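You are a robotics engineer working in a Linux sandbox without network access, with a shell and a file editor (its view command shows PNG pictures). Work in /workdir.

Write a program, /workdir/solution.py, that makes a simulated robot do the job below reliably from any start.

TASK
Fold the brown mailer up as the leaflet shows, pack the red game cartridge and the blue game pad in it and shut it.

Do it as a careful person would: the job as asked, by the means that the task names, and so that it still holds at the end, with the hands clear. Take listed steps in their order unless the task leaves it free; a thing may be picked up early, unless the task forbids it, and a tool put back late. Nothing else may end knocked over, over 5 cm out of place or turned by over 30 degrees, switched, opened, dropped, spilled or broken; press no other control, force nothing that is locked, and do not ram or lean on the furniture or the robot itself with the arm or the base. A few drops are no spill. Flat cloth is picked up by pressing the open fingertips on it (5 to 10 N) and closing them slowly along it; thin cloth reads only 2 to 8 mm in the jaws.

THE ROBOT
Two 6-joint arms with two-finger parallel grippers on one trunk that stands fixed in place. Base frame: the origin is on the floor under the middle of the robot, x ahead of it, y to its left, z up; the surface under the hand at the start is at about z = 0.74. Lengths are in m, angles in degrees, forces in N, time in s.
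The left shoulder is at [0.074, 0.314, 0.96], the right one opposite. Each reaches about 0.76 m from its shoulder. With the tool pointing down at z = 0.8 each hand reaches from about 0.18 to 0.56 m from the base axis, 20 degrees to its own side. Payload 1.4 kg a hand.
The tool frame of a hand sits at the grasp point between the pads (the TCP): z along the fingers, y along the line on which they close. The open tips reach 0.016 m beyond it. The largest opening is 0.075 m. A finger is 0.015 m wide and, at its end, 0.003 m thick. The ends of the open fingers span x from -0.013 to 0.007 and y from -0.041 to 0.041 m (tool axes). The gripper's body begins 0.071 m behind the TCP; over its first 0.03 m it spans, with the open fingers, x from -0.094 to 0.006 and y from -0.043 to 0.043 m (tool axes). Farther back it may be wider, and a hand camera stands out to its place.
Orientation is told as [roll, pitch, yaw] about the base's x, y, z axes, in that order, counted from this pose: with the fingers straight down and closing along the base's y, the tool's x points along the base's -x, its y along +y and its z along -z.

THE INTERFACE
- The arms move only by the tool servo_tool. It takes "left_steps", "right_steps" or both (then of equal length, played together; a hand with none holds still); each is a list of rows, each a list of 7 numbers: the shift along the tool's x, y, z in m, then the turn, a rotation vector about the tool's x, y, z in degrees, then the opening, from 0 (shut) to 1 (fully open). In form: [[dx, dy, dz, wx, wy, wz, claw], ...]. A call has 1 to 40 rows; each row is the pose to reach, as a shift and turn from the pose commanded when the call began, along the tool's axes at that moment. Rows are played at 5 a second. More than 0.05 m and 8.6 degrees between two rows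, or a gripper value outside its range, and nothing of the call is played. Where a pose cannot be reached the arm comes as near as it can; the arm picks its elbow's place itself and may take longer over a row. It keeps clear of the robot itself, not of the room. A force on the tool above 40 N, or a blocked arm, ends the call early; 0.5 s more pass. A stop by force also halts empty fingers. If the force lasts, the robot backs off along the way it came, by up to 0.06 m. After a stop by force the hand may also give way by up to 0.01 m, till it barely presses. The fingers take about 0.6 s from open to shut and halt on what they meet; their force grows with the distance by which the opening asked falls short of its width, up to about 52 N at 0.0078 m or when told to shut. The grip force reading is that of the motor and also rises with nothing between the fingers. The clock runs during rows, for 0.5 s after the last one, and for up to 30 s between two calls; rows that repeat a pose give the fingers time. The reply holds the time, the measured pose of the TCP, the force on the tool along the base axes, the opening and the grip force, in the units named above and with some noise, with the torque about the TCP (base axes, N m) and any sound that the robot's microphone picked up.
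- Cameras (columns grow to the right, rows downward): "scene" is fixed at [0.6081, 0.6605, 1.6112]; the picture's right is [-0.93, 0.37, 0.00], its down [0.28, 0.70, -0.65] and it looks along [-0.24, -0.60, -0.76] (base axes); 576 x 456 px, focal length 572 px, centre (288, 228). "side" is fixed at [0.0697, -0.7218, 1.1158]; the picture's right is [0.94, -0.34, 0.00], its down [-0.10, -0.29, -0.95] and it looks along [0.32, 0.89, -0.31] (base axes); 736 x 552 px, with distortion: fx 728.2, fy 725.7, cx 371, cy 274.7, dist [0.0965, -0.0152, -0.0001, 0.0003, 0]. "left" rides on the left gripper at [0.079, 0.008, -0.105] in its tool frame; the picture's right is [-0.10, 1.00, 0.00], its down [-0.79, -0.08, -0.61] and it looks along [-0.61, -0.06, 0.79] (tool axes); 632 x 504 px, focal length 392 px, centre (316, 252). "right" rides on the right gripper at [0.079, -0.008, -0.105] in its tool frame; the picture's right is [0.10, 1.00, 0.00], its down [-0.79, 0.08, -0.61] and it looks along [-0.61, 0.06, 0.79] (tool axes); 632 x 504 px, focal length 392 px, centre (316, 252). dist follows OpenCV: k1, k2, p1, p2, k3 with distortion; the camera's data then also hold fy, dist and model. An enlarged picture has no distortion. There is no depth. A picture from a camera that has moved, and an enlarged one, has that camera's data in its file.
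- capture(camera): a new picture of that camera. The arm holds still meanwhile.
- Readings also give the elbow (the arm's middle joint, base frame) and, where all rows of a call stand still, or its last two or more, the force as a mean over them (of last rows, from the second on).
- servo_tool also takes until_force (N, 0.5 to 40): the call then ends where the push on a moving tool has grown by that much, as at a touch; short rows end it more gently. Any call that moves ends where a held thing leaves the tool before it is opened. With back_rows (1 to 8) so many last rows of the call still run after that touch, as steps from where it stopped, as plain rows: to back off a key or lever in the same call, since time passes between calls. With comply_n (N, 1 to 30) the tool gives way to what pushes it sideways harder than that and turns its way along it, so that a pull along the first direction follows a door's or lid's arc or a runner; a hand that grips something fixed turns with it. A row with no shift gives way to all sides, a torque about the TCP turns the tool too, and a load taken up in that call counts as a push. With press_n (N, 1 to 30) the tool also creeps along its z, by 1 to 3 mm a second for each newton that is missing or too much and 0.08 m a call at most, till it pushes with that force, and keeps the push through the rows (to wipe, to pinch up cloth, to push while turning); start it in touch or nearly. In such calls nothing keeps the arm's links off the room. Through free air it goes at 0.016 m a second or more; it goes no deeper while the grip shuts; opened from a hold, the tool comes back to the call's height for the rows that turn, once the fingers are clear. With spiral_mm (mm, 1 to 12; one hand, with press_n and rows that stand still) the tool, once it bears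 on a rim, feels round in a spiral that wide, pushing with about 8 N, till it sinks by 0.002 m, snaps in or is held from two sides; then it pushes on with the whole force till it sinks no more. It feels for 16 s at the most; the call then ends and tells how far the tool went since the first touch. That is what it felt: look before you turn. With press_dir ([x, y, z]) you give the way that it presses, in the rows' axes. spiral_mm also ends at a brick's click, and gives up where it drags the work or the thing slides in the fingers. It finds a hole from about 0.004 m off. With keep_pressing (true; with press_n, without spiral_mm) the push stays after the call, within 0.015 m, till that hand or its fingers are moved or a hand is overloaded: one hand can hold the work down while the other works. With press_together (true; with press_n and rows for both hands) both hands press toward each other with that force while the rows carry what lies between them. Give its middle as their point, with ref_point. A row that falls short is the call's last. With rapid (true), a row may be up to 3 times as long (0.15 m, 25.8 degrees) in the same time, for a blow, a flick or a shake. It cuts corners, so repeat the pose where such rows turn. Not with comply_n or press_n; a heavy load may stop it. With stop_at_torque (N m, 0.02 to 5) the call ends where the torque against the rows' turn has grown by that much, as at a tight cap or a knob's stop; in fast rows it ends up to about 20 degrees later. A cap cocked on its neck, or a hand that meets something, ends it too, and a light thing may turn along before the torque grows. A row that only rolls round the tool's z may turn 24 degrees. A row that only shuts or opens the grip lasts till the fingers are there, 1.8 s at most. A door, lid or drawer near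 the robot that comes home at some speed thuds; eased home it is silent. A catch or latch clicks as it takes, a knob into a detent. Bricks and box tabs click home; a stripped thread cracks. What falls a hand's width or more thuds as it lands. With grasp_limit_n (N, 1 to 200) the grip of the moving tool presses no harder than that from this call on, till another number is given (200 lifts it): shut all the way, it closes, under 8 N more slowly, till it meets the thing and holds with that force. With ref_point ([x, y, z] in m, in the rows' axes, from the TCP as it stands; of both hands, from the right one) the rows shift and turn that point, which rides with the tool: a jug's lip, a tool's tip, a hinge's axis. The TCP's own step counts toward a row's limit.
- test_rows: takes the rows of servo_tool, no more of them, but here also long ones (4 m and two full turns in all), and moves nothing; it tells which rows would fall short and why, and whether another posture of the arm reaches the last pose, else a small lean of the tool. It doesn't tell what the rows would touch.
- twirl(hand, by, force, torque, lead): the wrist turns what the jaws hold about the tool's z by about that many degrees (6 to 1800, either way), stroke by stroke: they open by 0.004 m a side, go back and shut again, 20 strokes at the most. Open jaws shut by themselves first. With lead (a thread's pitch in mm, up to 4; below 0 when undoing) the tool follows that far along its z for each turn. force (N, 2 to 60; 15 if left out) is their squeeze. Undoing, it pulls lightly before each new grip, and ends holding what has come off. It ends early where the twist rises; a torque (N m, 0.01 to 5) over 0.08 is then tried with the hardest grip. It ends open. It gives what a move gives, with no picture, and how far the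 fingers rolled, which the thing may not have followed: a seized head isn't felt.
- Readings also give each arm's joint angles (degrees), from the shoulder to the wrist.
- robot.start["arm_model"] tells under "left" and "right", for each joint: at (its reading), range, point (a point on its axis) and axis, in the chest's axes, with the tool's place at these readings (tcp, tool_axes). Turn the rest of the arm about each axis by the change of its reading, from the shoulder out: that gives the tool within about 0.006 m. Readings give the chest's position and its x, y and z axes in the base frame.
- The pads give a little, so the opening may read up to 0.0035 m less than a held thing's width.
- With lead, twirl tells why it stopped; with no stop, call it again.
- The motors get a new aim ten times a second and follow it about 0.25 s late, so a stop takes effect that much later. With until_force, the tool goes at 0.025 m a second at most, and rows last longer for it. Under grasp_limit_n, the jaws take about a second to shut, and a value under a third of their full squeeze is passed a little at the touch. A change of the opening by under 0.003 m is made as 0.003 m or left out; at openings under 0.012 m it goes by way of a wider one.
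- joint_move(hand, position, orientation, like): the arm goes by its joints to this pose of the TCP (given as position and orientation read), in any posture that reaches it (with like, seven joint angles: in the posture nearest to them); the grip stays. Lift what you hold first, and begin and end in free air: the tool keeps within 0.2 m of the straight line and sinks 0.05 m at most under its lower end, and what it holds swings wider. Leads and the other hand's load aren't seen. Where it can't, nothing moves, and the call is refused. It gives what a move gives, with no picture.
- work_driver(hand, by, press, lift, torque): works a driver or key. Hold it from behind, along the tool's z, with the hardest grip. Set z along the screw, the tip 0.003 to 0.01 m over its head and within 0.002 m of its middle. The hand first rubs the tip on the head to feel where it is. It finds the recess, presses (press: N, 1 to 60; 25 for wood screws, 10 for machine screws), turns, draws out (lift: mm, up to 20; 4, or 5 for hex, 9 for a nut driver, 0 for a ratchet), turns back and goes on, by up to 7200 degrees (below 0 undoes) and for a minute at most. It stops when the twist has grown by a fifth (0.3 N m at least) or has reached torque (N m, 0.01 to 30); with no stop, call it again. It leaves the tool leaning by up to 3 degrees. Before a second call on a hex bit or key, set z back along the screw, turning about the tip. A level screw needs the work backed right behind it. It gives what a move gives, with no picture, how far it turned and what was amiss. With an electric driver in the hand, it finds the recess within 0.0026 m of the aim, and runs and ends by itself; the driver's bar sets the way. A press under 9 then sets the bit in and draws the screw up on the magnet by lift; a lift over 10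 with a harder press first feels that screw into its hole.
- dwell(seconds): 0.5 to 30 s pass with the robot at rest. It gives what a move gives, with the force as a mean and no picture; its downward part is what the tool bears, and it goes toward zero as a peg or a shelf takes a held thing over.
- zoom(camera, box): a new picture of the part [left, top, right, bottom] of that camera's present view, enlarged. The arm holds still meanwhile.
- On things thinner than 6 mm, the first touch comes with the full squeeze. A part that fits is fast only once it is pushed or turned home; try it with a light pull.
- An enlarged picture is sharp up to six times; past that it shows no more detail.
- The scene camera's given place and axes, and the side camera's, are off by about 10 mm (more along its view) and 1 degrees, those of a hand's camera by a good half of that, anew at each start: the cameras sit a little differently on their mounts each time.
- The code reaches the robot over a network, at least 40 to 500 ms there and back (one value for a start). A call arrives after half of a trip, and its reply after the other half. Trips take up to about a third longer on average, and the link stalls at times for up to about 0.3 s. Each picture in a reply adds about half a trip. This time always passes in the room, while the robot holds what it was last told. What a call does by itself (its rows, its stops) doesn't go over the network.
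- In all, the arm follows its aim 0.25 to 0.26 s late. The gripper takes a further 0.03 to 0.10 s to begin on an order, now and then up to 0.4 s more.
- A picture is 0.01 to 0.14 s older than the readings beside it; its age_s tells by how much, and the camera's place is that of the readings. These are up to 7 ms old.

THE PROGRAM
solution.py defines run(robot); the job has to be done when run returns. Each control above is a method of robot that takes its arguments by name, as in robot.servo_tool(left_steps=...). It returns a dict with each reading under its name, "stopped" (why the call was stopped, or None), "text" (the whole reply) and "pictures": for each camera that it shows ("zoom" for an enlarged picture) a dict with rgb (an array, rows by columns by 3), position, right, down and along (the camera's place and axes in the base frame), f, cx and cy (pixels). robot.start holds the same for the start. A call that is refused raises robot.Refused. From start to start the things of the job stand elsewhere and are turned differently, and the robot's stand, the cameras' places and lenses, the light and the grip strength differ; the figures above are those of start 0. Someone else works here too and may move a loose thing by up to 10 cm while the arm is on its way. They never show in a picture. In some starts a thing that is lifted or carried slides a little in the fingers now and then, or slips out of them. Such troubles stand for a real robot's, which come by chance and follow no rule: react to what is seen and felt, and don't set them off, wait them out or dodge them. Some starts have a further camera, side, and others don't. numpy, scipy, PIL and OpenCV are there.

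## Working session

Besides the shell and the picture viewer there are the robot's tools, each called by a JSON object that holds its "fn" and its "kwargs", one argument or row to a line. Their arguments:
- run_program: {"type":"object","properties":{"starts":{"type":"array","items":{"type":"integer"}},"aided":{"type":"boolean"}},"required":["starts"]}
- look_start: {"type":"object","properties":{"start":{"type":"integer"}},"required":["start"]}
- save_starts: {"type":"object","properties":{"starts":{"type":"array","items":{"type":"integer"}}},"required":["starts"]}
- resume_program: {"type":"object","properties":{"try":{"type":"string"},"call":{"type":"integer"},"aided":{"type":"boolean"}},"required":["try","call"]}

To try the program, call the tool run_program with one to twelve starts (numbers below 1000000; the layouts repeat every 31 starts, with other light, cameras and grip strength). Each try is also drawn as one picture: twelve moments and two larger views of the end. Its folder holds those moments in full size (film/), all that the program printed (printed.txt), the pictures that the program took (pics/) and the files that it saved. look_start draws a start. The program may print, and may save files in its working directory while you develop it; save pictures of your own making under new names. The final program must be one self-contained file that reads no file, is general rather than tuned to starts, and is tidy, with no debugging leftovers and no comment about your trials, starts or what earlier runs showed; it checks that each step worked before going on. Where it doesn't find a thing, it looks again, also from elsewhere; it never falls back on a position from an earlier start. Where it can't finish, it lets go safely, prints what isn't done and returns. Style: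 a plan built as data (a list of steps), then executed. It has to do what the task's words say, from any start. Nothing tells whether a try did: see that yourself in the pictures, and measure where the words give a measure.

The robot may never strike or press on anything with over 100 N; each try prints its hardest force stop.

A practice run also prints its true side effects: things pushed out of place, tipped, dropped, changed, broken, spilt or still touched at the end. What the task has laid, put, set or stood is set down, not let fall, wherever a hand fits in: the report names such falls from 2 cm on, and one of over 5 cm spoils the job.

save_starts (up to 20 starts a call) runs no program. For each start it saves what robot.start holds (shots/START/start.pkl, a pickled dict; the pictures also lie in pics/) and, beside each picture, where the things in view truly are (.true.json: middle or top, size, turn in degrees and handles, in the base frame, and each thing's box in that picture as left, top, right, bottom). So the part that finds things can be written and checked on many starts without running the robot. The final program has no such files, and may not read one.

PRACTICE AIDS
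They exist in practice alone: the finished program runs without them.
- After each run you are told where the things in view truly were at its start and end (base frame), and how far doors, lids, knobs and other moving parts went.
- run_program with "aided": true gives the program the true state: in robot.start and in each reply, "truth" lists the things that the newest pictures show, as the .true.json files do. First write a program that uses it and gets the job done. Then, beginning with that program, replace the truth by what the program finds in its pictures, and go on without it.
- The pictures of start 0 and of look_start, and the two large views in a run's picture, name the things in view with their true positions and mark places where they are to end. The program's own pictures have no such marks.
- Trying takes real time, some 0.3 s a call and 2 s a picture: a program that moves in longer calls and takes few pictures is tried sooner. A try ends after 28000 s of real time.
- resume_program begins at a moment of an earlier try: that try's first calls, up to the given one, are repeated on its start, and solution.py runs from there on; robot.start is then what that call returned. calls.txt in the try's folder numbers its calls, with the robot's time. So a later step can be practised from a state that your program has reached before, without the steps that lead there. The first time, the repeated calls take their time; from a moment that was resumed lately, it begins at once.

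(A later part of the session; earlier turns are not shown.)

```bash
cd /workdir && ls src dev && wc -l src/* && cat src/i_shut.py src/j_plan.py src/z_run.py
```

```text
dev:
build.sh
c1.py
c2.py
c3.py
c4.py
c5.py
c6.py
dbg.py
dry.py
dry2.py
e1.py
e2.py
e3.py
e4.py
e5.py
e6.py
e7.py
e8.py
ed.py
kin.py
lg.sh
lib0.py
lib1.py
mk.py
model.py
mont.py
off.py
opt.py
ov.py
pairs.pkl
pairs2.pkl
rect.py
tr.sh
v1.py
v2.py
v3.py
v4.py
v5.py
vis.py
vw.py
w1.py
w10.py
w11.py
w12.py
w13.py
w14.py
w15.py
w2.py
w3.py
w4.py
w5.py
w6.py
w7.py
w8.py
w9.py
x0.py
x1.py
x2.py
x3.py
x4.py
x5.py
x6.py
x7.py
x7lib.py
x8.py
x8lib.py
x9.py
xp.py
xq.py
y1.py
y2.py
y3.py
y4.py
y5.py
y6.py
y7.py

src:
a_geom.py
b_model.py
c_see.py
d_belief.py
e_hands.py
f_job.py
g_fold.py
h_pack.py
i_shut.py
j_plan.py
z_run.py
   129 src/a_geom.py
   112 src/b_model.py
   247 src/c_see.py
   198 src/d_belief.py
   237 src/e_hands.py
   320 src/f_job.py
   435 src/g_fold.py
   143 src/h_pack.py
   102 src/i_shut.py
   117 src/j_plan.py
    16 src/z_run.py
  2056 total
from h_pack import *

# ---------------------------------------------------------------- shutting

LID, FLAP, PALM = 94.4, 51.6, 84.0


class Shutter(Packer):
    def fold_wing(self, side):
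        name, peak = side + " wing", 158
        over = lambda a, radius=36, height=48: self.tab_pose(name, a, radius, height, ((5, 63, 20), (47, 65, 70)))
        behind = min(self.belief.angle(name), 60) - 17
        self.approach(side, over(behind, 40), 0, (over(behind, 70, 58) - over(behind, 40))[:3, 3])
        crease = self.crease(name, 155)
        self.note(side, "behind", crease)  # dev
        self.sweep(side, crease, over, behind, peak, 2.2, 3.5, 36)
        self.hands.wait(6)
        self.note(side, "held", crease)  # dev
        self.hands.go(side, *map(over, np.linspace(peak, 70, 5)), over(60, 70, 58), pace=16, rest=0)
        self.belief.expect(name, 92, 6)
        self.note(side, "wing")  # dev

    def bend_flap(self, hand):
        """With the open fingers on both sides of the lid, the palm bends the flap over."""
        hands, peak = self.hands, 114
        crease = self.crease("flap", 28 * OUTWARD[hand])

        def cage(angle, above=0):
            x, z = np.add(polar(FLAP, angle), polar(above, 22, 57))
            return beside(crease, x, z, 22, -OUTWARD[hand], 28, OPEN) @ shift(-6, 0, PALM)

        angle = self.belief.angle("flap")
        self.approach(hand, cage(angle, 15), OPEN, (cage(angle, 90) - cage(angle, 15))[:3, 3])
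        hands.settle(hand, cage(angle, 15), 1.5)
        hands.go(hand, *[down(cage(a), np.interp(a, (30, 60), (0, 3.5))) for a in np.linspace(angle, peak, 8)], pace=8, rest=5)
        self.note(hand, "cage", crease)  # dev
        hands.go(hand, *map(cage, (90, 70, 55)), cage(55, 90), pace=14)
        self.belief.expect("flap", 56, 6)
        self.note(hand, "flap")  # dev

    def on_lid(self, hand, x, z, slope, opening, force=0.0):
        """The open fingers across the lid's crease, the hind tip at (x, z) of that crease."""
        return down(beside(self.crease("lid"), x, z, slope, -OUTWARD[hand], 20, opening) @ shift(-6), force, opening)

    @staticmethod
    def wedge(lid, flap, off=0.0):
        """Place, slope and opening of fingers that have one tip on the lid and the other on the flap."""
        slope = np.interp(lid, (0, 20, 67), (14, 10, 27))
        front = np.add(polar(LID, lid), polar(35, lid + flap, CARD / 2 + off))
        across, normal = np.array(polar(0, slope, 1)), np.array(polar(0, lid, 1))
        opening = min((CARD / 2 + off - front @ normal) / (across @ normal), OPEN)
        return *(front + opening * across), slope, opening

    def back_up(self, hand):
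        """Set the shut fingers behind the back wall, so that the mailer cannot slide away."""
        side = OUTWARD[hand]
        behind = lambda y: self.belief.mailer() @ pointing((0, y, 34), (0.93 * side, 0.12, 0.35), (0, -1, 0))
        self.approach(hand, behind(66), 0, self.belief.mailer()[:3, :3] @ (20 * side, 12, 12))
        self.hands.settle(hand, behind(66), 1.5)
        self.hands.go(hand, self.hands.lead(hand, behind(66)) @ behind(56), pace=4)
        self.hands.settle(hand, behind(56), 1.5, 1)
        self.hold = Hold(hand, behind(66), 0, False)
        self.note(hand, f"backs {place(inverse(self.belief.mailer()) @ self.hands.pose(hand), (0, 0, TIP))}")  # dev

    def shut_lid(self, hand):
        """One fingertip keeps the flap bent while the other tips the lid, until the flap is behind the front wall."""
        hands, bent = self.hands, 118
        lid, flap = self.belief.angle("lid"), self.belief.angle("flap")
        weight = np.interp(lid, (0, 40), (2.5, 0))
        wedge = lambda lid, flap, off=0.0: self.on_lid(hand, *self.wedge(lid, flap, off), np.interp(flap, (60, 100), (0, weight)))
        start = wedge(lid, flap, 8)
        self.approach(hand, start.pose, start.grip, (0, 0, 20))
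        from_upright, from_tipped = (2, 4, 6, 10, 25, 38, 50), (54, 54, 52, 50, 48, 48, 50)
        lids = [np.interp(lid, (0, 52), ends) for ends in zip(from_upright, from_tipped)]
        hands.go(hand, *map(wedge, lids, (65, 80, 95, 108, 114, bent, bent), (3, 1, 0, 0, 0, 0, 0)), pace=5)
        hands.settle(hand, wedge(50, bent).pose, 1.5)
        self.note(hand, "settled")  # dev
        lead = hands.lead(hand, wedge(50, bent).pose)
        hands.go(hand, *[Stop(lead @ wedge(a, bent).pose, wedge(a, bent).grip) for a in (58, 58, 66)], pace=4, rest=3)
        self.note(hand, "in")  # dev
        along = norm(self.wedge(66, bent)[:2])
        press = lambda angle, slope, opening, force: self.on_lid(hand, *polar(along, angle, CARD / 2), slope, opening, force)
        hands.go(hand, press(67, 14, 52, 4), press(70, 5, OPEN, 4), pace=6)
        self.note(hand, "opened")  # dev
        hands.go(hand, press(80, 5, OPEN, 6), press(90, 5, OPEN, 8), press(90, 5, OPEN, 12), pace=5)
        self.note(hand, "down")  # dev
        hands.wait(8)
        above = [shift(z=z) @ press(90, 5, OPEN, 0).pose for z in (0, 40, 60, 80, 100, 115)]
        hands.go(hand, *[pose for pose in above if hands.room(hand, pose) > 2])
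        self.let_go()
        self.belief.expect("lid", 88, 4)
        self.belief.expect("flap", 91, 2)
        self.note(hand, "shut")  # dev

    def check_shut(self):
        """Make sure that the lid stays down. If it does not, the flap has sprung back as well."""
        try:
            self.check({"lid": (82, 100)})
        except Trouble:
            if self.belief.angle("lid") < 70:
                self.belief.expect("flap", 63, 5)
            raise
from i_shut import *

# ---------------------------------------------------------------- the plan

# A step holds the mailer with one hand (or not), works on it, and checks what came of it.
Step = namedtuple("Step", "name hold work check")


def folded(**ranges):
    return call("check", {name.replace("_", " "): angles for name, angles in ranges.items()})


ON_LID = call("press_flat", "flap", x=-15, y=135, yaw=300, lean=24, toward=296, opening=50, force=17)
ON_BASE = call("press_flat", "front", x=-35, y=24, yaw=60, lean=28, toward=60, opening=50, force=17)
ON_MIDDLE = call("press_flat", "back", x=30, y=0, yaw=0, lean=15, toward=270, opening=0, force=10)
BY_FRONT = call("hold_wall", "left", "front", along=62, radius=36, pitch=38)
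BY_BACK = call("hold_wall", "left", "back", along=71, radius=48, pitch=-47)
BY_RIGHT_SIDE = call("hold_side", "right")
BY_FRONT_WITH = {hand: call("hold_wall", hand, "front", along=42, radius=40, pitch=28) for hand in HANDS}
BEHIND = call("back_up", "right")
EAR, WING = (70, 110), (82, 125)

PLAN = [
    Step("find the mailer", None, call("survey"), None),
    Step("clear the cartridge away", None, call("clear_away", CARTRIDGE), None),
    Step("clear the pad away", None, call("clear_away", PAD), None),
    Step("lay the blank across", None, call("lay_across"), None),
    Step("lift the flap's edge", ON_LID, call("fold_flat", "flap", along=0, reach=FLAP, peak=55, seconds=0.5), folded(flap=(20, 60))),
    Step("raise the front wall", ON_BASE, call("fold_flat", "front", along=-35, reach=58, peak=112, seconds=3), folded(front=(48, 100))),
    Step("bend the front wall upright", None, call("bend_front"),
         folded(front=(83, 100), left_front_ear=(-45, 45), right_front_ear=(-45, 45))),
    Step("raise the back wall", ON_MIDDLE, call("raise_back"), folded(back=(38, 95))),
    Step("turn the mailer to the robot", None, call("turn_to_robot"), None),
    Step("bend the back wall upright", None, call("bend_back", "left"), folded(back=(66, 95))),
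    Step("fold the right front ear in", BY_FRONT, call("fold_ear", "right", "front"), folded(right_front_ear=EAR)),
    Step("fold the right back ear in", BY_BACK, call("fold_ear", "right", "back"), folded(right_back_ear=EAR)),
    Step("fold the right side", BY_BACK, call("fold_side", "right"), call("check_side", "right")),
    Step("fold the left front ear in", BY_RIGHT_SIDE, call("fold_ear", "left", "front"), folded(left_front_ear=EAR)),
    Step("fold the left back ear in", BY_RIGHT_SIDE, call("fold_ear", "left", "back"), folded(left_back_ear=EAR)),
    Step("fold the left side", BY_RIGHT_SIDE, call("fold_side", "left"), call("check_side", "left")),
    Step("pack the cartridge", None, call("pack", CARTRIDGE), call("check_packed", CARTRIDGE)),
    Step("pack the pad", None, call("pack", PAD), call("check_packed", PAD)),
    Step("fold the right wing in", BY_FRONT_WITH["left"], call("fold_wing", "right"), folded(right_wing=WING)),
    Step("fold the left wing in", BY_FRONT_WITH["right"], call("fold_wing", "left"), folded(left_wing=WING)),
    Step("bend the flap in", None, call("bend_flap", "left"), folded(flap=(45, 95), lid=(-15, 30))),
    Step("shut the lid", BEHIND, call("shut_lid", "left"), call("check_shut")),
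]


class Worker(Shutter):
    """Carries steps out, and tries again where they fail."""
    holding, patience = None, 4

    def carry_out(self, step):
        self.failures, self.leeway = 0, 2.0
        while True:
            try:
                self.attempt(step)
                return
            except Shifted:
                self.leeway *= 1.5
                if self.leeway > 60:
                    raise Trouble("the mailer does not stay in place")
            except (Trouble, self.robot.Refused) as trouble:
                self.failures, self.leeway = self.failures + 1, 2.0
                print(f"{step.name}: {trouble}")
                if self.failures == self.patience:
                    raise
                self.withdraw()
                if self.is_done(step):
                    return

    def attempt(self, step):
        if step.hold is not self.holding or not self.hold:
            if self.hold:
                self.stand_by(OTHER[self.hold.hand])
            self.let_go()
            self.bring_home(exactly=self.failures > 0)
            self.holding = step.hold
            if step.hold:
                step.hold(self)
                self.belief.jostle(2, 1)
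        step.work(self)
        if step.check:
            step.check(self)

    def is_done(self, step):
        """Whether a step that failed has had its effect all the same."""
        try:
            (step.check or call("look", self.worker))(self)
            return bool(step.check)
        except Trouble:
            return False

    def withdraw(self):
        """Let go of everything and bring both hands clear."""
        hands = self.hands
        if self.carried:
            hand, self.carried = self.carried.hand, None
            if hands.opening(hand) > 30:
                hands.go(hand, shift(z=TABLE + TIP + 4 - hands.pose(hand)[2, 3]) @ hands.pose(hand), pace=6)
        for hand in sorted(HANDS, key=lambda hand: bool(self.hold) and hand == self.hold.hand):
            if self.hold and hand == self.hold.hand:
                self.let_go()
            self.back_off(hand)
            self.stand_by(hand)
        self.belief.jostle(5, 3, 3)

    def back_off(self, hand):
        """Stop pushing, let go of what is between the fingers, and draw them away from the mailer."""
        hands, pose = self.hands, self.hands.pose(hand)
        if self.gaps(hand, pose, hands.opening(hand)).min() < 10:
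            hands.go(hand, pose)
            if hands.opening(hand) > hands.grip[hand] + 1:
                hands.set_grip(hand, min(hands.opening(hand) + 14, OPEN), pace=6)
            ways = [way for far in (60, 30) for way in (pose @ shift(z=-far), shift(z=far) @ pose) if hands.room(hand, way) > 1]
            hands.go(hand, *ways[:1] or [pose])
from j_plan import *

def run(robot):
    worker, done = Worker(robot), 0
    try:
        for step in PLAN:
            worker.carry_out(step)
            done += 1
    except (Trouble, robot.Refused):
        print("Not done:", "; ".join(step.name for step in PLAN[done:]))
    try:
        worker.withdraw()
    except (Trouble, robot.Refused) as trouble:
        print("The hands could not be brought clear:", trouble)
    if done == len(PLAN):
        print("The mailer is folded, packed and shut.")
```

```bash
cd /workdir && diff /tmp/src_062/i_shut.py src/i_shut.py; cat dev/mk.py; cat dev/ed.py; cat src/a_geom.py src/b_model.py
```

```text
68d67
<         wedge = lambda lid, flap, off=0.0: self.on_lid(hand, *self.wedge(lid, flap, off), np.interp(flap, (60, 100), (0, 2.5)))
69a69,70
>         weight = np.interp(lid, (0, 40), (2.5, 0))
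>         wedge = lambda lid, flap, off=0.0: self.on_lid(hand, *self.wedge(lid, flap, off), np.interp(flap, (60, 100), (0, weight)))
72,73c73,75
<         way = ((lid + 2, 65, 3), (lid + 4, 80, 1), (lid + 6, 95), (lid + 10, 108), (max(25, lid + 11), 114), (max(38, lid + 12), bent), (50, bent))
<         hands.go(hand, *[wedge(*stop) for stop in way], pace=5)
---
>         from_upright, from_tipped = (2, 4, 6, 10, 25, 38, 50), (54, 54, 52, 50, 48, 48, 50)
>         lids = [np.interp(lid, (0, 52), ends) for ends in zip(from_upright, from_tipped)]
>         hands.go(hand, *map(wedge, lids, (65, 80, 95, 108, 114, bent, bent), (3, 1, 0, 0, 0, 0, 0)), pace=5)
86c88,89
<         hands.go(hand, press(90, 5, OPEN, 0), shift(z=40) @ press(90, 5, OPEN, 0).pose)
---
>         above = [shift(z=z) @ press(90, 5, OPEN, 0).pose for z in (0, 40, 60, 80, 100, 115)]
>         hands.go(hand, *[pose for pose in above if hands.room(hand, pose) > 2])
90a94,102
> 
>     def check_shut(self):
>         """Make sure that the lid stays down. If it does not, the flap has sprung back as well."""
>         try:
>             self.check({"lid": (82, 100)})
>         except Trouble:
>             if self.belief.angle("lid") < 70:
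>                 self.belief.expect("flap", 63, 5)
>             raise
#!/usr/bin/env python3
"""mk.py [extra dev files]: src/*.py + extras -> solution.py"""
import sys,glob,re,py_compile
parts=sorted(glob.glob('/workdir/src/[a-y]_*.py'))+(['/workdir/dev/'+f for f in sys.argv[1:]] if sys.argv[1:] else glob.glob('/workdir/src/z_*.py'))
out='\n\n'.join(re.sub(r'^from ([a-z]_\w+|xp|xq|x\w+lib) import \*\n+','',open(f).read(),flags=re.M) for f in parts)
if not sys.argv[1:]: out=''.join(l for l in out.splitlines(True) if not l.rstrip().endswith('# dev'))
open('/workdir/solution.py','w').write(out); py_compile.compile('/workdir/solution.py',doraise=True); print(len(out.splitlines()),'lines')
def sub(p,*pairs):
    s=open(p).read()
    for a,b in zip(pairs[::2],pairs[1::2]):
        assert s.count(a)==1,(p,a,s.count(a)); s=s.replace(a,b)
    open(p,'w').write(s)
def cut(p,a,b,new):
    s=open(p).read(); i=s.index(a); j=s.index(b,i) if b else len(s); open(p,'w').write(s[:i]+new+s[j:])
import re
from collections import namedtuple
from itertools import permutations, product
from operator import methodcaller as call

import cv2
import numpy as np
from scipy.optimize import least_squares
from scipy.sparse.csgraph import dijkstra
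from scipy.spatial.transform import Rotation

# ---------------------------------------------------------------- geometry (mm, degrees)

TABLE = 740.0
HANDS = ("left", "right")
OTHER = {"left": "right", "right": "left"}
SIDE = {"left": 1, "right": -1}


def shift(x=0.0, y=0.0, z=0.0):
    m = np.eye(4)
    m[:3, 3] = x, y, z
    return m


def spin(axis, angle):
    """Turn about the x, y or z axis (0, 1, 2)."""
    m = np.eye(4)
    i, j = (axis + 1) % 3, (axis + 2) % 3
    m[i, i] = m[j, j] = cos(angle)
    m[j, i] = sin(angle)
    m[i, j] = -m[j, i]
    return m


def sin(angle):
    return np.sin(np.radians(angle))


def cos(angle):
    return np.cos(np.radians(angle))


def atan2(y, x):
    return np.degrees(np.arctan2(y, x))


def wrap(angle):
    return (angle + 180) % 360 - 180


def motion(v):
    """Pose from a shift and a rotation vector."""
    m = shift(*v[:3])
    m[:3, :3] = cv2.Rodrigues(np.radians(np.asarray(v[3:6], float)))[0]
    return m


def twist(m):
    """Shift and rotation vector of a pose."""
    return np.r_[m[:3, 3], Rotation.from_matrix(m[:3, :3]).as_rotvec(degrees=True)]


def inverse(m):
    n = np.eye(4)
    n[:3, :3] = m[:3, :3].T
    n[:3, 3] = -m[:3, 3] @ m[:3, :3]
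    return n


def place(m, points):
    return np.asarray(points, float) @ m[:3, :3].T + m[:3, 3]


def between(a, b, part):
    return a @ motion(twist(inverse(a) @ b) * part)


def unit(v):
    return v / (np.linalg.norm(v, axis=-1, keepdims=True) + 1e-12)


def norm(v):
    return np.linalg.norm(v, axis=-1)


# ---------------------------------------------------------------- the arms

LINKS = [((0, 0, 0), 2), ((20, 0, 0), 1), ((0, 0, 264), 1), ((245, 0, 60), 1), ((74, 0, 0), 2), ((0, 0, 0), 0)]
FLANGE = shift(166.3, 0, -44.1) @ spin(1, 90)
JOINT_LOW = np.array([-148, -88, -88, -88, -88, -118])
JOINT_HIGH = np.array([148, 118, 85, 88, 88, 118])
DOWN = spin(1, 180)


def arm_base(hand):
    return shift(60, 300 * SIDE[hand], 960)


def arm_frames(hand, q):
    """Frames of the six joints and of the tool."""
    frames = [arm_base(hand)]
    for (offset, axis), angle in zip(LINKS, q):
        frames.append(frames[-1] @ shift(*offset) @ spin(axis, angle))
    return frames[1:] + [frames[-1] @ FLANGE]


def joints_for(hand, tool):
    """Joint angles for a tool pose, and the room left to the nearest limit (below 0: out of reach)."""
    wrist = inverse(arm_base(hand)) @ tool @ inverse(FLANGE)
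    x, y, z = wrist[:3, 3]
    q1 = atan2(y, x)
    rest = spin(2, -q1) @ wrist
    q5 = atan2(rest[1, 0], np.hypot(rest[0, 0], rest[2, 0]))
    pitch = wrap(atan2(-rest[2, 0], rest[0, 0]) - 90) + 90
    roll = spin(2, -q5) @ spin(1, -pitch) @ rest
    r, h = np.hypot(x, y) - 20 - 74 * cos(pitch), z + 74 * sin(pitch)
    upper, fore, span = 264.0, np.hypot(245, 60), np.hypot(r, h)
    lift, bend = np.degrees(np.arccos(np.clip([(upper ** 2 + span ** 2 - fore ** 2) / (2 * upper * span),
                                               (span ** 2 - upper ** 2 - fore ** 2) / (2 * upper * fore)], -1, 1)))
    q2, q3 = atan2(r, h) - lift, bend - atan2(245, 60)
    q = np.array([q1, q2, q3, pitch - q2 - q3, q5, atan2(roll[2, 1], roll[1, 1])])
    return q, min((q - JOINT_LOW).min(), (JOINT_HIGH - q).min(), upper + fore - span)


def read_pose(reply, hand):
    m = shift(*np.multiply(reply[hand + "_position"], 1000))
    m[:3, :3] = Rotation.from_euler("xyz", reply[hand + "_orientation"], degrees=True).as_matrix()
    return m @ DOWN
from a_geom import *

# ---------------------------------------------------------------- the mailer
# Mailer frame: origin under the middle of the base, x to the right, y toward the lid, z up.
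# A panel is (parent, point on its crease, axis about which it folds in, outline on the flat blank).

CARD = 2.8


def _arc(x, y, radius, start, end):
    return [(x + radius * cos(a), y + radius * sin(a)) for a in np.linspace(start, end, 6)]


def _panels():
    panels = {
        "base": (None, (0, 0), (0, 0), [(-83.3, -49), (83.3, -49), (83.3, 49), (-83.3, 49)]),
        "front": ("base", (0, -49), (-1, 0),
                  [(80, -49), (-80, -49), (-80, -107), *_arc(0, -107, 11, 180, 0), (80, -107)]),
        "back": ("base", (0, 49), (1, 0), [(-80, 49), (80, 49), (80, 107), (-80, 107)]),
        "lid": ("back", (0, 107), (1, 0), [(-72, 107), (72, 107), (72, 201.4), (-72, 201.4)]),
        "flap": ("lid", (0, 201.4), (1, 0),
                 [(-67.5, 201.4), (67.5, 201.4), *_arc(45.5, 231, 22, 0, 90), *_arc(-45.5, 231, 22, 90, 180)])}
    ear = [(80, 52), (121, 52), (124.5, 56), (124.5, 88.5), (100, 103.5), (80, 105)]
    right_half = {
        "back ear": ("back", 80, ear),
        "front ear": ("front", 80, [(x, -y) for x, y in ear[::-1]]),
        "outer wall": ("base", 83.3, [(83.3, -50), (141.3, -50), (141.3, 50), (83.3, 50)]),
        "wall top": ("outer wall", 141.3, [(141.3, -46), (148, -46), (148, 46), (141.3, 46)]),
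        "inner wall": ("wall top", 148, [(148, -46), (202.5, -43), (202.5, -9), (204.6, -9),
                                         (204.6, 9), (202.5, 9), (202.5, 43), (148, 46)]),
        "wing": ("lid", 72, [(72, 109.6), (79.2, 110.4), (90.4, 115.4), (100.5, 123.5), (111.6, 135.6),
                             (120.5, 149.8), (120.5, 177.3), (72, 194.5)])}
    for sign, side in ((1, "right "), (-1, "left ")):
        for name, (parent, crease, outline) in right_half.items():
            panels[side + name] = (parent if parent in panels else side + parent, (sign * crease, 0), (0, -sign),
                                   [(sign * x, y) for x, y in outline[::sign]])
    return panels


PANELS = _panels()
PANEL = {name: i for i, name in enumerate(PANELS)}
CREASES = list(PANELS)[1:]
SLOTS = [[(s * 74.5, -10.5), (s * 74.5, 10.5), (s * 79, 10.5), (s * 79, -10.5)][::s] for s in (1, -1)]


def panel_frames(angles):
    """For each panel, the pose that takes its place on the flat blank (mid-plane) into the mailer frame."""
    frames = [shift(z=CARD / 2)]
    for (parent, (x, y), axis, _), angle in zip(list(PANELS.values())[1:], angles):
        fold = spin(abs(axis[1]), angle * sum(axis))
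        fold[:3, 3] = (x, y, 0) - fold[:3, :3] @ (x, y, 0)
        frames.append(frames[PANEL[parent]] @ fold)
    return np.array(frames)


def carried_by(crease):
    """Numbers of the panels that a crease turns."""
    return [PANEL[crease]] + [i for name, panel in PANELS.items() if panel[0] == crease for i in carried_by(name)]


def _panel_map():
    image = np.full((800, 880), -1, np.int8)
    for name, (*_, outline) in PANELS.items():
        cv2.fillPoly(image, [np.round((np.array(outline) + (220, 120)) * 32).astype(np.int32)], PANEL[name], shift=4)
    return image


PANEL_MAP = _panel_map()


def panel_at(points):
    """Number of the panel at points of the flat blank, or -1."""
    u = np.clip((points[..., 0] + 220.25) * 2, 0, 879).astype(int)
    v = np.clip((points[..., 1] + 120.25) * 2, 0, 799).astype(int)
    return PANEL_MAP[v, u]


def _rims(spacing=4.0):
    """Points along the panels' edges on both faces: panel, point, outward direction and neighbouring panel."""
    rows = []
    for panel, outline in [(PANEL[name], p[3]) for name, p in PANELS.items()] + [(0, slot) for slot in SLOTS]:
        corners = np.array(outline, float)
        for a, b in zip(corners, np.roll(corners, -1, 0)):
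            count = int(round(norm(b - a) / spacing))
            out = unit(b - a)[::-1] * (1, -1)
            for part in (np.arange(count) + 0.5) / max(count, 1):
                point = a + (b - a) * part
                beyond = -1 if outline in SLOTS else panel_at(point + 0.9 * out)
                rows += [(panel, *point, face * CARD / 2, *out, 0, beyond) for face in (1, -1)]
    rows = np.array(rows)
    return rows[:, 0].astype(int), rows[:, 1:4], rows[:, 4:7], rows[:, 7].astype(int)


RIM_PANEL, RIM_POINT, RIM_OUT, RIM_BEYOND = _rims()
CORNERS = [np.array([(x, y, face * CARD / 2) for x, y in panel[3] for face in (1, -1)]) for panel in PANELS.values()]

# The things to pack. Their tint is a sum of the logarithms of red, green and blue that is high on them alone.
# An item is laid aside up to some way from the middle of the table, and is packed at some level.
Item = namedtuple("Item", "name length width height rounding tint hand farthest level")
CARTRIDGE = Item("red game cartridge", 66, 54, 16, 3, (1, -1.7, 0.7), "left", 490, 0)
PAD = Item("blue game pad", 92, 48, 16, 14, (-1.2, 0, 1.2), "right", 390, 16)


def item_corners(item):
    """Points round an item's foot and top, in its own frame: x along its length, origin under its middle."""
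    x, y = item.length / 2 - item.rounding - 1, item.width / 2 - item.rounding - 1
    return np.array([(*point, z) for k, (sx, sy) in enumerate(((1, 1), (-1, 1), (-1, -1), (1, -1)))
                     for point in _arc(sx * x, sy * y, item.rounding, 90 * k, 90 * k + 90) for z in (0, item.height)])


def lying(x, y, yaw):
    return shift(x, y, TABLE) @ spin(2, yaw)
```

```bash
cd /workdir && cat src/c_see.py src/d_belief.py
```

```text
from b_model import *

# ---------------------------------------------------------------- seeing


def camera_pose(picture):
    """The camera's pose as the robot tells it."""
    u, _, v = np.linalg.svd(np.array([picture["right"], picture["down"], picture["along"]]).T)
    m = shift(*np.multiply(picture["position"], 1000))
    m[:3, :3] = u @ v
    return m


def pixels(picture, points):
    """Pixel places of points that are given in the camera's frame."""
    depth = np.maximum(points[..., 2:], 1.0)
    return points[..., :2] / depth * picture["f"] + (picture["cx"] - 0.5, picture["cy"] - 0.5)


def sample(image, where):
    return cv2.remap(image, where.astype(np.float32), None, cv2.INTER_LINEAR, borderMode=cv2.BORDER_REPLICATE)


def ball_mask(picture, camera, balls, margin):
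    """The part of a picture that is covered by balls."""
    mask = np.zeros(picture["rgb"].shape[:2], np.uint8)
    points = place(inverse(camera), balls[:, :3])
    for point, radius in zip(points, balls[:, 3]):
        if point[2] > 30 and norm(point[:2]) < 1.3 * point[2] + radius:
            cv2.circle(mask, pixels(picture, point).astype(int).tolist(), int((radius + margin) * picture["f"] / point[2]), 1, -1)
    return mask > 0


def grown(mask, size):
    return cv2.dilate(mask.astype(np.uint8), np.ones((2 * size + 1,) * 2)) > 0


def robot_mask(rgb):
    """The robot's hands and the floor: large, dark and without colour."""
    level = np.percentile(rgb.max(2), 85)
    dark = (rgb.max(2) < 0.42 * level) & (abs(rgb[..., 0] - rgb[..., 2]) < 0.2 * rgb[..., 0] + 3)
    return grown(~grown(~dark, 4), 9)


def silhouette(picture, views, scale=1):
    """The part of a picture that the mailer covers; views take its panels into the camera's frame."""
    mask = np.zeros(np.array(picture["rgb"].shape[:2]) // scale, np.float32)
    for view, corners in zip(views, CORNERS):
        at = ((pixels(picture, place(view, corners)) + 0.5) / scale - 0.5).clip(-3000, 3000)
        cv2.fillConvexPoly(mask, cv2.convexHull(np.int32(at * 8)), 1, shift=3)
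    return mask


def colour_cast(picture):
    """Logarithm of red over blue on the grey table, from a picture that shows much of it."""
    rgb = cv2.blur(picture["rgb"].astype(np.float32), (5, 5)) + 6
    level = rgb.max(2)
    return np.percentile(np.log(rgb[..., 0] / rgb[..., 2])[(level > 0.5 * np.percentile(level, 90)) & (level < 252)], 25)


class View:
    """A picture, the pose of its camera, and what its colours tell; arms marks where the robot is in front."""

    def __init__(self, picture, camera, cast, arms):
        self.picture, self.camera, self.arms = picture, camera, arms
        rgb = cv2.GaussianBlur(picture["rgb"].astype(np.float32), (0, 0), 0.9)
        self.logs = np.log(rgb + 6) - np.float32([cast / 2, 0, -cast / 2])
        self.shade = np.dstack([np.log(rgb.mean(2) + 12), 3 * (rgb[..., 0] - rgb[..., 2]) / (rgb[..., 0] + rgb[..., 2] + 24)])
        self.hidden = self.arms | robot_mask(rgb) | grown(self.tinted(CARTRIDGE) | self.tinted(PAD), 3)
        self.card = np.clip((self.logs[..., 0] - self.logs[..., 2] - 0.2) / 0.12, -1, 1) * ~self.hidden

    def tinted(self, item, least=0.55):
        return self.logs @ item.tint > least

    def project(self, points):
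        return pixels(self.picture, place(inverse(self.camera), points))

    def on_plane(self, at, z=TABLE):
        """The points of a level plane that show at pixels."""
        rays = np.c_[(at - (self.picture["cx"], self.picture["cy"]) + 0.5) / self.picture["f"], np.ones(len(at))] @ self.camera[:3, :3].T
        return self.camera[:3, 3] + rays * (z - self.camera[2, 3]) / np.minimum(rays[:, 2:], -0.05)

    def blobs(self, mask, reach):
        """The pixels of the largest parts of a mask that lie on the table in front of the robot."""
        _, labels, stats, middles = cv2.connectedComponentsWithStats(mask.astype(np.uint8))
        x, y, _ = self.on_plane(middles).T
        return [np.argwhere(labels == i)[:, ::-1] for i in np.argsort(-stats[:, 4])
                if i and stats[i, 4] > 60 and 150 < x[i] < 900 and abs(y[i]) < reach][:3]

    def find_item(self, item):
        """Pose of an item that lies on the table in view, or None. Glare next to its colour may be part of it."""
        ways, corners = np.array([(cos(a), sin(a)) for a in range(0, 360, 15)]).T, item_corners(item)
        for seed in self.blobs(self.tinted(item), 620):
            middle = self.on_plane(seed.mean(0)[None], TABLE + item.height / 2)[0]
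            per_mm = self.picture["f"] / norm(middle - self.camera[:3, 3])
            near = np.zeros(self.card.shape, np.uint8)
            near = cv2.circle(near, seed.mean(0).astype(int).tolist(), int(item.length * per_mm), 1, -1) > 0
            glare = self.shade[..., 0] > np.percentile(self.shade[..., 0][near], 65) + 0.22
            for mask in (self.tinted(item, 0.25), self.tinted(item, 0.25) | glare):
                labels = cv2.connectedComponents(np.uint8(~grown(~grown(near & mask, 2), 2)))[1]
                blob = np.argwhere(labels == labels[seed[0, 1], seed[0, 0]])[:, ::-1]
                middle, extent = self.on_plane(blob.mean(0)[None], TABLE + item.height / 2)[0], (blob @ ways).max(0)
                misfit = lambda p: np.r_[(self.project(place(lying(*p[:3]), corners)) @ ways).max(0) + p[3] - extent, p[3]]
                fit = min((least_squares(misfit, (*middle[:2], yaw, 0), loss="cauchy") for yaw in (0, 45, 90, 135)), key=lambda fit: fit.cost)
                self.last = np.percentile(abs(fit.fun), 85) / per_mm, fit.x[3] / per_mm  # dev
                self.fit = fit.x, blob  # dev
                if np.percentile(abs(fit.fun), 85) < 1 + 1.2 * per_mm and abs(fit.x[3]) < 1.5 + 1.5 * per_mm:
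                    return lying(*fit.x[:3])
        return None

    def find_mailer(self, frames, yaws, share=0.85):
        """Place and heading at which panels with these frames best cover the brown of the picture, or None."""
        card, blobs = cv2.resize(self.card, None, fx=0.25, fy=0.25, interpolation=cv2.INTER_AREA), self.blobs(self.card > 0, 450)
        if not blobs:
            return None
        cover = lambda p: silhouette(self.picture, inverse(self.camera) @ lying(*p) @ frames, 4)
        score = lambda p: (cover(p) * card).sum()

        def climb(pose, steps):
            for step in steps:
                for _ in range(6):
                    tried = pose + step * np.vstack([np.zeros(3), np.diag([1, 1, 0.4]), -np.diag([1, 1, 0.4])])
                    best = np.argmax([score(p) for p in tried])
                    pose = tried[best]
                    if not best:
                        break
            return pose

        middle = self.on_plane(blobs[0]).mean(0)
        offset = np.mean([place(frame, corners).mean(0) for frame, corners in zip(frames, CORNERS)], 0)
        poses = sorted((climb(np.r_[(middle - place(spin(2, yaw), offset))[:2], yaw], [24]) for yaw in yaws), key=score)
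        pose = max((climb(pose, (12, 6, 3)) for pose in poses[-3:]), key=score)
        mask = cover(pose)
        covered = mask[(blobs[0][:, 1] // 4).clip(0, len(mask) - 1), blobs[0][:, 0] // 4].mean()
        self.last = covered, score(pose) / (mask * abs(card)).sum(), score(pose) / mask.sum()  # dev
        return pose if covered > share and score(pose) > 0.7 * (mask * abs(card)).sum() and score(pose) > 0.35 * mask.sum() else None

    def table_edge(self):
        """How far from the robot the table begins: the place where the dark floor ends."""
        xs = np.arange(140, 460, 2.0)
        at = self.project(np.array([[(x, self.camera[1, 3] + y, TABLE) for y in range(-140, 141, 10)] for x in xs]))
        bright, free = sample(self.shade[..., 0], at), sample(np.float32(self.arms), at) < 0.5
        rise = np.array([np.percentile(np.r_[0, (far - near)[both]], 60) * (both.sum() > 6)
                         for near, far, both in zip(bright, bright[8:], free[:-8] & free[8:])])
        rise = np.convolve(rise, np.ones(5) / 5, "same")
        return xs[4 + rise.argmax()] if rise.max() > 0.45 else 165.0


# Rim points in a picture: their numbers, places, normals and weights, and whether they are on the mailer's outline.
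Edges = namedtuple("Edges", "rims at normal share outer")


def rim_points(views, rims, beside=0.0):
    """Rim points in the camera's frame, for one set of views or for several."""
    frames = views[..., RIM_PANEL[rims], :3, :]
    return np.einsum("...nij,nj->...ni", frames[..., :3], RIM_POINT[rims] + beside) + frames[..., 3]


def rims_in_view(picture, views, angles, hidden, rims):
    """Those of the rim points that show in the picture."""
    eyes = -np.einsum("pij,pi->pj", views[:, :3, :3], views[:, :3, 3])
    toward = unit(eyes[RIM_PANEL[rims]] - RIM_POINT[rims])
    face, cut = toward[:, 2] * np.sign(RIM_POINT[rims, 2]), (toward * RIM_OUT[rims]).sum(1)
    bend = np.abs(np.r_[0, angles])[np.maximum(RIM_PANEL, RIM_BEYOND)[rims]]
    rims = rims[np.where(RIM_BEYOND[rims] < 0, (face > 0.05) | (cut > 0.15), (bend > 35) & (RIM_POINT[rims, 2] < 0) & (face > 0.05))]
    points = rim_points(views, rims)
    at = pixels(picture, points)
    keep = (points[:, 2] > 50) & (at > 6).all(1) & (at < np.array(hidden.shape[::-1]) - 7).all(1)
    keep[keep] = ~hidden[at[keep, 1].astype(int), at[keep, 0].astype(int)]
    rims, rays, panels = rims[keep], np.einsum("ni,pij->pnj", points[keep], views[:, :3, :3]), np.arange(len(views))[:, None]
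    part = (np.array([-0.4, 0.4])[:, None, None] * CARD - eyes[:, None, 2]) / (rays[..., 2] + 1e-9)
    hit = panel_at(eyes[:, None] + part[..., None] * rays) == panels
    return rims[~(hit & (part > 0) & (part < 0.995) & (RIM_PANEL[rims] != panels)).any((0, 1))]


def edges_of(picture, rims, views, cover=None):
    """Edges of rim points. With the part that the mailer covers, normals on its outline point outward."""
    at = pixels(picture, rim_points(views, rims))
    along = pixels(picture, rim_points(views, rims, np.cross(RIM_OUT[rims], (0, 0, 1)))) - at
    normal, side = unit(along)[:, ::-1] * (1, -1), np.zeros(len(rims))
    if cover is not None:
        side = np.round(sample(cover, at[:, None] + normal[:, None] * [[-2], [2]]) @ (1, -1))
    return Edges(rims, at, normal * np.where(side < 0, -1, 1)[:, None], np.clip(norm(along) / 2, 0.1, 1), side != 0)


def edge_slopes(picture, edges, nudged):
    """How far each of the nudged views shifts the edges across, for a nudge of one."""
    return ((pixels(picture, rim_points(nudged, edges.rims)) - edges.at) * edges.normal).sum(2).T / 0.01


def across(edges, offsets):
    return edges.at[:, None] + offsets[:, None] * edges.normal[:, None]


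def edge_strength(view, edges, offsets):
    """For each point, how clearly (0 to 1) an edge runs along it at each offset across it."""
    spots = across(edges, np.arange(offsets[0] - 1, offsets[-1] + 1.01, 0.5))
    along = (edges.normal[:, ::-1] * (1, -1))[:, None]
    profile = sum(sample(view.shade, spots + k * along) for k in (-3, -1.5, 0, 1.5, 3)) / 5
    rise = norm(profile[:, 4:] - profile[:, :-4])
    return rise ** 2 / (rise ** 2 + 0.1 ** 2) * (sample(view.hidden.astype(np.float32), spots[:, 2:-2]) < 0.5)


def outline_strength(view, edges, offsets, width):
    """For each point, how clearly (0 to 1) card gives way to table at each offset across it."""
    n = int(2 * width)
    total = np.cumsum(sample(view.card, across(edges, np.arange(offsets[0] - n / 2, offsets[-1] + n / 2 + 0.01, 0.5))), axis=1)
    inside, outside = (total[:, n:-n] - total[:, :-2 * n]) / n, (total[:, 2 * n:] - total[:, n:-n]) / n
    return np.clip((inside - outside) / 2, 0, 1)


# Outline of one finger as its camera sees it, from the middle of its pad: ends, points, way out.
FINGER_EDGES = [((6, 2.85, 14), (6, 7.08, -10), 12, (0, 1, 0)), ((6.1, 8.99, -16), (6.1, 19.01, -40), 12, (0, 1, 0)),
                ((-8, -0.17, 12), (-20.43, 0, -2), 8, (0, -1, 0)), ((-20.43, 0, -2), (-45.61, 1.75, -30), 12, (0, -1, 0)),
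                ((6, 0.6, 15.9), (6, 1.8, 15.9), 3, (0, 0, 1))]
CAMERA_MOUNT = {hand: np.array([[-0.0977 * s, -0.7872, -0.6091, 79.4], [0.9952, -0.0772 * s, -0.0598 * s, 7.8 * s],
                                [0, -0.6118, 0.7909, -104.8], [0, 0, 0, 1]]) for hand, s in SIDE.items()}


def fit_mount(picture, hand, opening):
    """Where the hand's camera really sits on the tool, from the outline of the open fingers."""
    rows = [(np.add(a, (0, opening / 2, 0)) + np.subtract(b, a) * (k + 0.5) / n, unit(np.subtract(b, a)), out)
            for a, b, n, out in FINGER_EDGES for k in range(n)]
    points, along, out = (np.vstack([v, v * (1, -1, 1)]) for v in map(np.array, zip(*rows)))
    bright = cv2.GaussianBlur(np.log(picture["rgb"].max(2) + 25.0).astype(np.float32), (0, 0), 0.8)

    def seen(error, extra=0.0):
        return pixels(picture, place(inverse(CAMERA_MOUNT[hand] @ motion(error)), points + extra))

    error = np.zeros(6)
    normal = unit(seen(error, along) - seen(error))[:, ::-1] * (1, -1)
    normal *= np.sign((normal * (seen(error, out) - seen(error))).sum(1))[:, None]
    slopes = np.array([seen(step) - seen(error) for step in np.eye(6)])
    grid = np.mgrid[-12:12.1:1, -12:12.1:1, -16:16.1:2].reshape(3, -1).T
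    tried = seen(error) + np.einsum("gk,knc->gnc", grid, slopes[:3])
    score = np.clip(sample(bright, tried + 2.5 * normal) - sample(bright, tried - 2.5 * normal), -0.3, 0.3).sum(1)
    error[:3] = grid[score.argmax()]
    prior = np.diag(1 / np.array([8, 8, 10, 0.3, 0.3, 0.3]) ** 2)
    for reach in (7, 5, 3, 2, 2):
        offsets = np.arange(-reach, reach + 0.01, 0.25)
        spots = seen(error)[:, None] + offsets[:, None] * normal[:, None]
        rise = sample(bright, spots + 0.5 * normal[:, None]) - sample(bright, spots - 0.5 * normal[:, None])
        miss = offsets[rise.argmax(1)]
        weight = (rise.max(1) > 0.04) / (1 + (3 * miss / reach) ** 2) ** 2
        jac = np.array([((seen(error + step) - seen(error)) * normal).sum(1) for step in np.eye(6)]).T
        error = error + np.linalg.solve(jac.T * weight @ jac + prior, jac.T * weight @ miss - prior @ error)
    return CAMERA_MOUNT[hand] @ motion(error), np.mean((abs(miss) <= 0.75) & (weight > 0))
from c_see import *

# ---------------------------------------------------------------- what is known of the mailer and the arms

POSE, ANGLES, PLAY = slice(0, 6), slice(6, 22), slice(22, 28)
ARM = {"left": slice(28, 45), "right": slice(45, 62)}
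ARM_SPREAD = [1.5, 1.0, 1.0, 2.5, 2.5, 2.5, 2, 2, 2, 0.3, 0.3, 0.6, 0.6, 0.6, 0.15, 0.15, 0.15]
JOINT_SAG = np.array([0, 0.04, 0.12, 0.35, 0.6, 0.6])
FITS = 0.65


def crease_index(crease):
    return ANGLES.start + CREASES.index(crease)


def gravity_sag(hand, q):
    """How far the arm's own weight bends each joint beyond its reading."""
    frames = arm_frames(hand, q)
    spots = np.array([f[:3, 3] for f in frames[2:5]] + [place(frames[6], (-30, 0, -80))]) / 1000
    weights = np.outer([10.5, 6.4, 3.9, 6.9], (0, 0, -1))
    return JOINT_SAG * [np.cross(spots - f[:3, 3] / 1000, weights)[max(j - 2, 0) + (j > 1) - (j == 5):].sum(0) @ f[:3, axis]
                        for j, (f, (_, axis)) in enumerate(zip(frames, LINKS))]


class Belief:
    """Mean and covariance of the mailer's pose, its crease angles and the errors of both arms."""

    def __init__(self, mounts):
        self.mounts, self.nudged = mounts, None
        self.scans = {}  # dev
        self.x = np.zeros(62)
        self.cov = np.diag(np.r_[np.zeros(28), ARM_SPREAD, ARM_SPREAD] ** 2)

    def mailer(self, x=None):
        p = (self.x if x is None else x)[POSE]
        return shift(p[0], p[1], TABLE + p[3]) @ spin(2, p[2]) @ spin(0, p[4]) @ spin(1, p[5])

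    def angle(self, crease):
        return self.x[crease_index(crease)]

    def doubt(self, crease):
        return np.sqrt(np.diag(self.cov)[crease_index(crease)])

    def _base_error(self, hand, x):
        return arm_base(hand) @ motion([*x[ARM[hand]][6:11], 0]) @ inverse(arm_base(hand))

    def true_tool(self, hand, reading):
        q = joints_for(hand, reading)[0]
        return self._tool(hand, q + gravity_sag(hand, q), self.x)

    def _tool(self, hand, q, x):
        return self._base_error(hand, x) @ arm_frames(hand, q + x[ARM[hand]][:6] + x[PLAY])[-1]

    def _camera(self, hand, q, x):
        return self._tool(hand, q, x) @ self.mounts[hand] @ motion(x[ARM[hand]][11:])

    def command_for(self, hand, tool):
        """The reading at which the tool truly has this pose, and the room to the arm's limits there."""
        q = joints_for(hand, inverse(self._base_error(hand, self.x)) @ tool)[0]
        reading = arm_frames(hand, q - gravity_sag(hand, q) - self.x[ARM[hand]][:6])[-1]
        return reading, min(joints_for(hand, reading)[1], joints_for(hand, tool)[1])

    def loosen(self, index, spread, value=None):
        """Forget what was known of one number."""
        self.cov[index, :] = self.cov[:, index] = 0
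        self.cov[index, index] = spread ** 2
        if value is not None:
            self.x[index] = value

    def expect(self, crease, angle, spread):
        self.loosen(crease_index(crease), spread, angle)

    def put(self, pose, distance, angle):
        """Forget where the mailer was: it lies about at this place and heading."""
        for index, (value, spread) in enumerate(zip(pose, (distance, distance, angle))):
            self.loosen(index, spread, value)

    def jostle(self, distance, angle, bend=1.0):
        """The mailer may have shifted, turned and bent by about this much."""
        self.cov[:22, :22] += np.diag(np.r_[distance, distance, angle, 0, 0, 0, [bend] * len(CREASES)] ** 2)

    def _views(self, hand, q, x):
        """Poses that take each panel from the flat blank into the camera's frame."""
        return inverse(self._camera(hand, q, x)) @ self.mailer(x) @ panel_frames(x[ANGLES])

    def worth(self, picture, camera, hidden, wanted):
        """How well a picture from this camera pose would tell the wanted numbers of the state."""
        views = inverse(camera) @ self.mailer() @ panel_frames(self.x[ANGLES])
        rims = rims_in_view(picture, views, self.x[ANGLES], hidden, np.arange(0, len(RIM_PANEL), 3))
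        if len(rims) < 20:
            return -np.inf
        if self.nudged is None or (self.nudged[0] != self.x).any():
            self.nudged = self.x.copy(), np.array([self.mailer(x) @ panel_frames(x[ANGLES]) for x in self.x + 0.01 * np.eye(62)[:22]])
        edges = edges_of(picture, rims, views, silhouette(picture, views))
        jac = edge_slopes(picture, edges, inverse(camera) @ self.nudged[1])
        information = jac.T * (edges.share * np.where(edges.outer, 0.03, np.where(RIM_BEYOND[rims] < 0, 0.006, 0.003))) @ jac
        spread = np.maximum(np.diag(self.cov)[:22], 1e-4)
        spread[wanted] = np.maximum(spread[wanted], 25)
        return -np.log(np.diag(np.linalg.inv(information + np.diag(1 / spread)))[wanted] + 0.3).mean()

    def see(self, view, hand, reading, doubtful=()):
        """Fit the mailer to a view of a hand's camera; doubtful creases are tried at every angle.

        Gives the share of the outline that fits, or None if too little shows. A poor fit changes nothing."""
        q = joints_for(hand, reading)[0]
        q = q + gravity_sag(hand, q)
        for index in range(PLAY.start, PLAY.stop):
            self.loosen(index, 0.15, 0.0)
        before, guess = (self.x.copy(), self.cov.copy()), self.x.copy()
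        if doubtful:
            sure = np.flatnonzero(~np.isin(RIM_PANEL, sum(map(carried_by, doubtful), [])))
            guess = self._fit(view, hand, q, guess, sure, (10, 5, 2.5, 0))[0]
            for crease in doubtful:
                index = crease_index(crease)
                guess[index] = self._best_angle(view, hand, q, guess, crease)
                self.expect(crease, guess[index], 3)
        rims = np.arange(len(RIM_PANEL))
        x, cov, quality = self._fit(view, hand, q, guess, rims, (2.5, 0, 0, 0) if doubtful else (10, 5, 2.5, 0, 0, 0))
        for _ in range(2):
            if quality and quality < 0.92:
                again = self._fit(view, hand, q, x, rims, (20, 10, 5, 2.5, 0, 0, 0))
                if (again[2] or 0) < quality + 0.02:
                    break
                x, cov, quality = again
        self.x, self.cov = (x, cov) if quality and quality > FITS else before
        self.x[PLAY] = 0
        return quality

    def _best_angle(self, view, hand, q, x, crease):
        """The angle of a crease at which its panels best explain the brown and the edges of the picture."""
        index, x, scores = crease_index(crease), x.copy(), []
        own = np.flatnonzero(np.isin(RIM_PANEL, carried_by(crease)))
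        angles, card = np.arange(-40, 141, 2.5), cv2.resize(view.card, None, fx=0.5, fy=0.5, interpolation=cv2.INTER_AREA)
        for x[index] in angles:
            views = self._views(hand, q, x)
            rims = rims_in_view(view.picture, views, x[ANGLES], view.hidden, own)
            score = (silhouette(view.picture, views, 2) * card).sum() / 40
            if len(rims):
                edges = edges_of(view.picture, rims, views)
                score += edges.share @ (edge_strength(view, edges, np.arange(-2, 2.1, 0.5)).max(1) - 0.45)
            scores.append(score)
        unlikely = np.minimum((angles - self.x[index]) ** 2 / (self.cov[index, index] + 4), 10)
        self.scans[crease] = angles, np.array(scores), unlikely  # dev
        return angles[np.argmax(scores - unlikely)]

    def _fit(self, view, hand, q, guess, rims, blurs):
        """Mean, covariance and quality after these rims are laid on the picture's edges, from coarse to fine."""
        values, vectors = np.linalg.eigh(self.cov)
        vectors, sizes = vectors[:, values > 1e-8], np.sqrt(values[values > 1e-8])
        root, z = vectors * sizes, (guess - self.x) @ vectors / sizes
        own = np.r_[0:28, ARM[hand]]
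        own = own[np.diag(self.cov)[own] > 1e-8]
        for blur in blurs:
            x = self.x + root @ z
            views = self._views(hand, q, x)
            shown = rims_in_view(view.picture, views, x[ANGLES], view.hidden, rims)
            edges = len(shown) and edges_of(view.picture, shown, views, silhouette(view.picture, views))
            if not edges or edges.outer.sum() < 15:
                return guess, self.cov, None
            jac = edge_slopes(view.picture, edges, np.array([self._views(hand, q, x + 0.01 * np.eye(62)[i]) for i in own])) @ root[own]
            reach = 4 if not blur else int(min(7 * blur, 3 * norm(jac).max()) + 4)
            offsets = np.arange(-reach, reach + 0.01, 0.5)
            outline = outline_strength(view, edges, offsets, max(2 * blur, 3))
            if blur:
                z = self._scan(z, jac[edges.outer], (outline * edges.share[:, None])[edges.outer], offsets, blur)
            else:
                strength = edge_strength(view, edges, offsets) * np.where(edges.outer[:, None], np.clip(2 * outline, 0, 1), 0.6)
                z, information, found = self._settle(z, jac, strength, edges.share, offsets)
        self.last = dict(edges=edges, found=found, rims=shown, views=self._views(hand, q, self.x + root @ z))  # dev
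        return self.x + root @ z, root @ np.linalg.solve(information, root.T), found[edges.outer].mean()

    @staticmethod
    def _scan(z, jac, strength, offsets, blur):
        """Search along the ways in which the picture can differ most from what is expected."""
        ways = [way for way in np.linalg.eigh(jac.T @ jac)[1].T[::-1][:12] if np.percentile(abs(jac @ way), 98) > 0.4 * blur]
        rows, step = np.arange(len(jac)), np.zeros_like(z)
        for way in ways * 3:
            span = min(3.5, offsets[-1] / np.percentile(abs(jac @ way), 98))
            tried = step + np.linspace(-span, span, 41)[:, None] * way
            index = np.clip(np.round((tried @ jac.T - offsets[0]) * 2), 0, len(offsets) - 1).astype(int)
            step = tried[np.argmax(strength[rows, index].sum(1) - 0.5 * ((z + tried) ** 2).sum(1))]
        return z + step

    @staticmethod
    def _settle(z, jac, strength, share, offsets):
        """Least squares on the nearest edge to each rim point."""
        inner = strength[:, 1:-1]
        peaks = (inner >= strength[:, :-2]) & (inner > strength[:, 2:])
        best = np.argmax(inner * peaks * np.exp(-(offsets[1:-1] / 2.5) ** 2), axis=1) + 1
        rows = np.arange(len(best))
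        before, top, after = (strength[rows, best + k] for k in (-1, 0, 1))
        miss = offsets[best] + 0.25 * np.clip((before - after) / (before - 2 * top + after - 1e-9), -1, 1)
        step = np.zeros_like(z)
        for _ in range(4):
            weight = peaks[rows, best - 1] * (top > 0.15) * top * share / (1 + ((miss - jac @ step) / 1.5) ** 2) ** 2 / 2.5 ** 2
            information = jac.T * weight @ jac + np.eye(len(z))
            step = np.linalg.solve(information, jac.T * weight @ miss - z)
        return z + step, information, (weight > 0) & (abs(miss - jac @ step) < 2)
```

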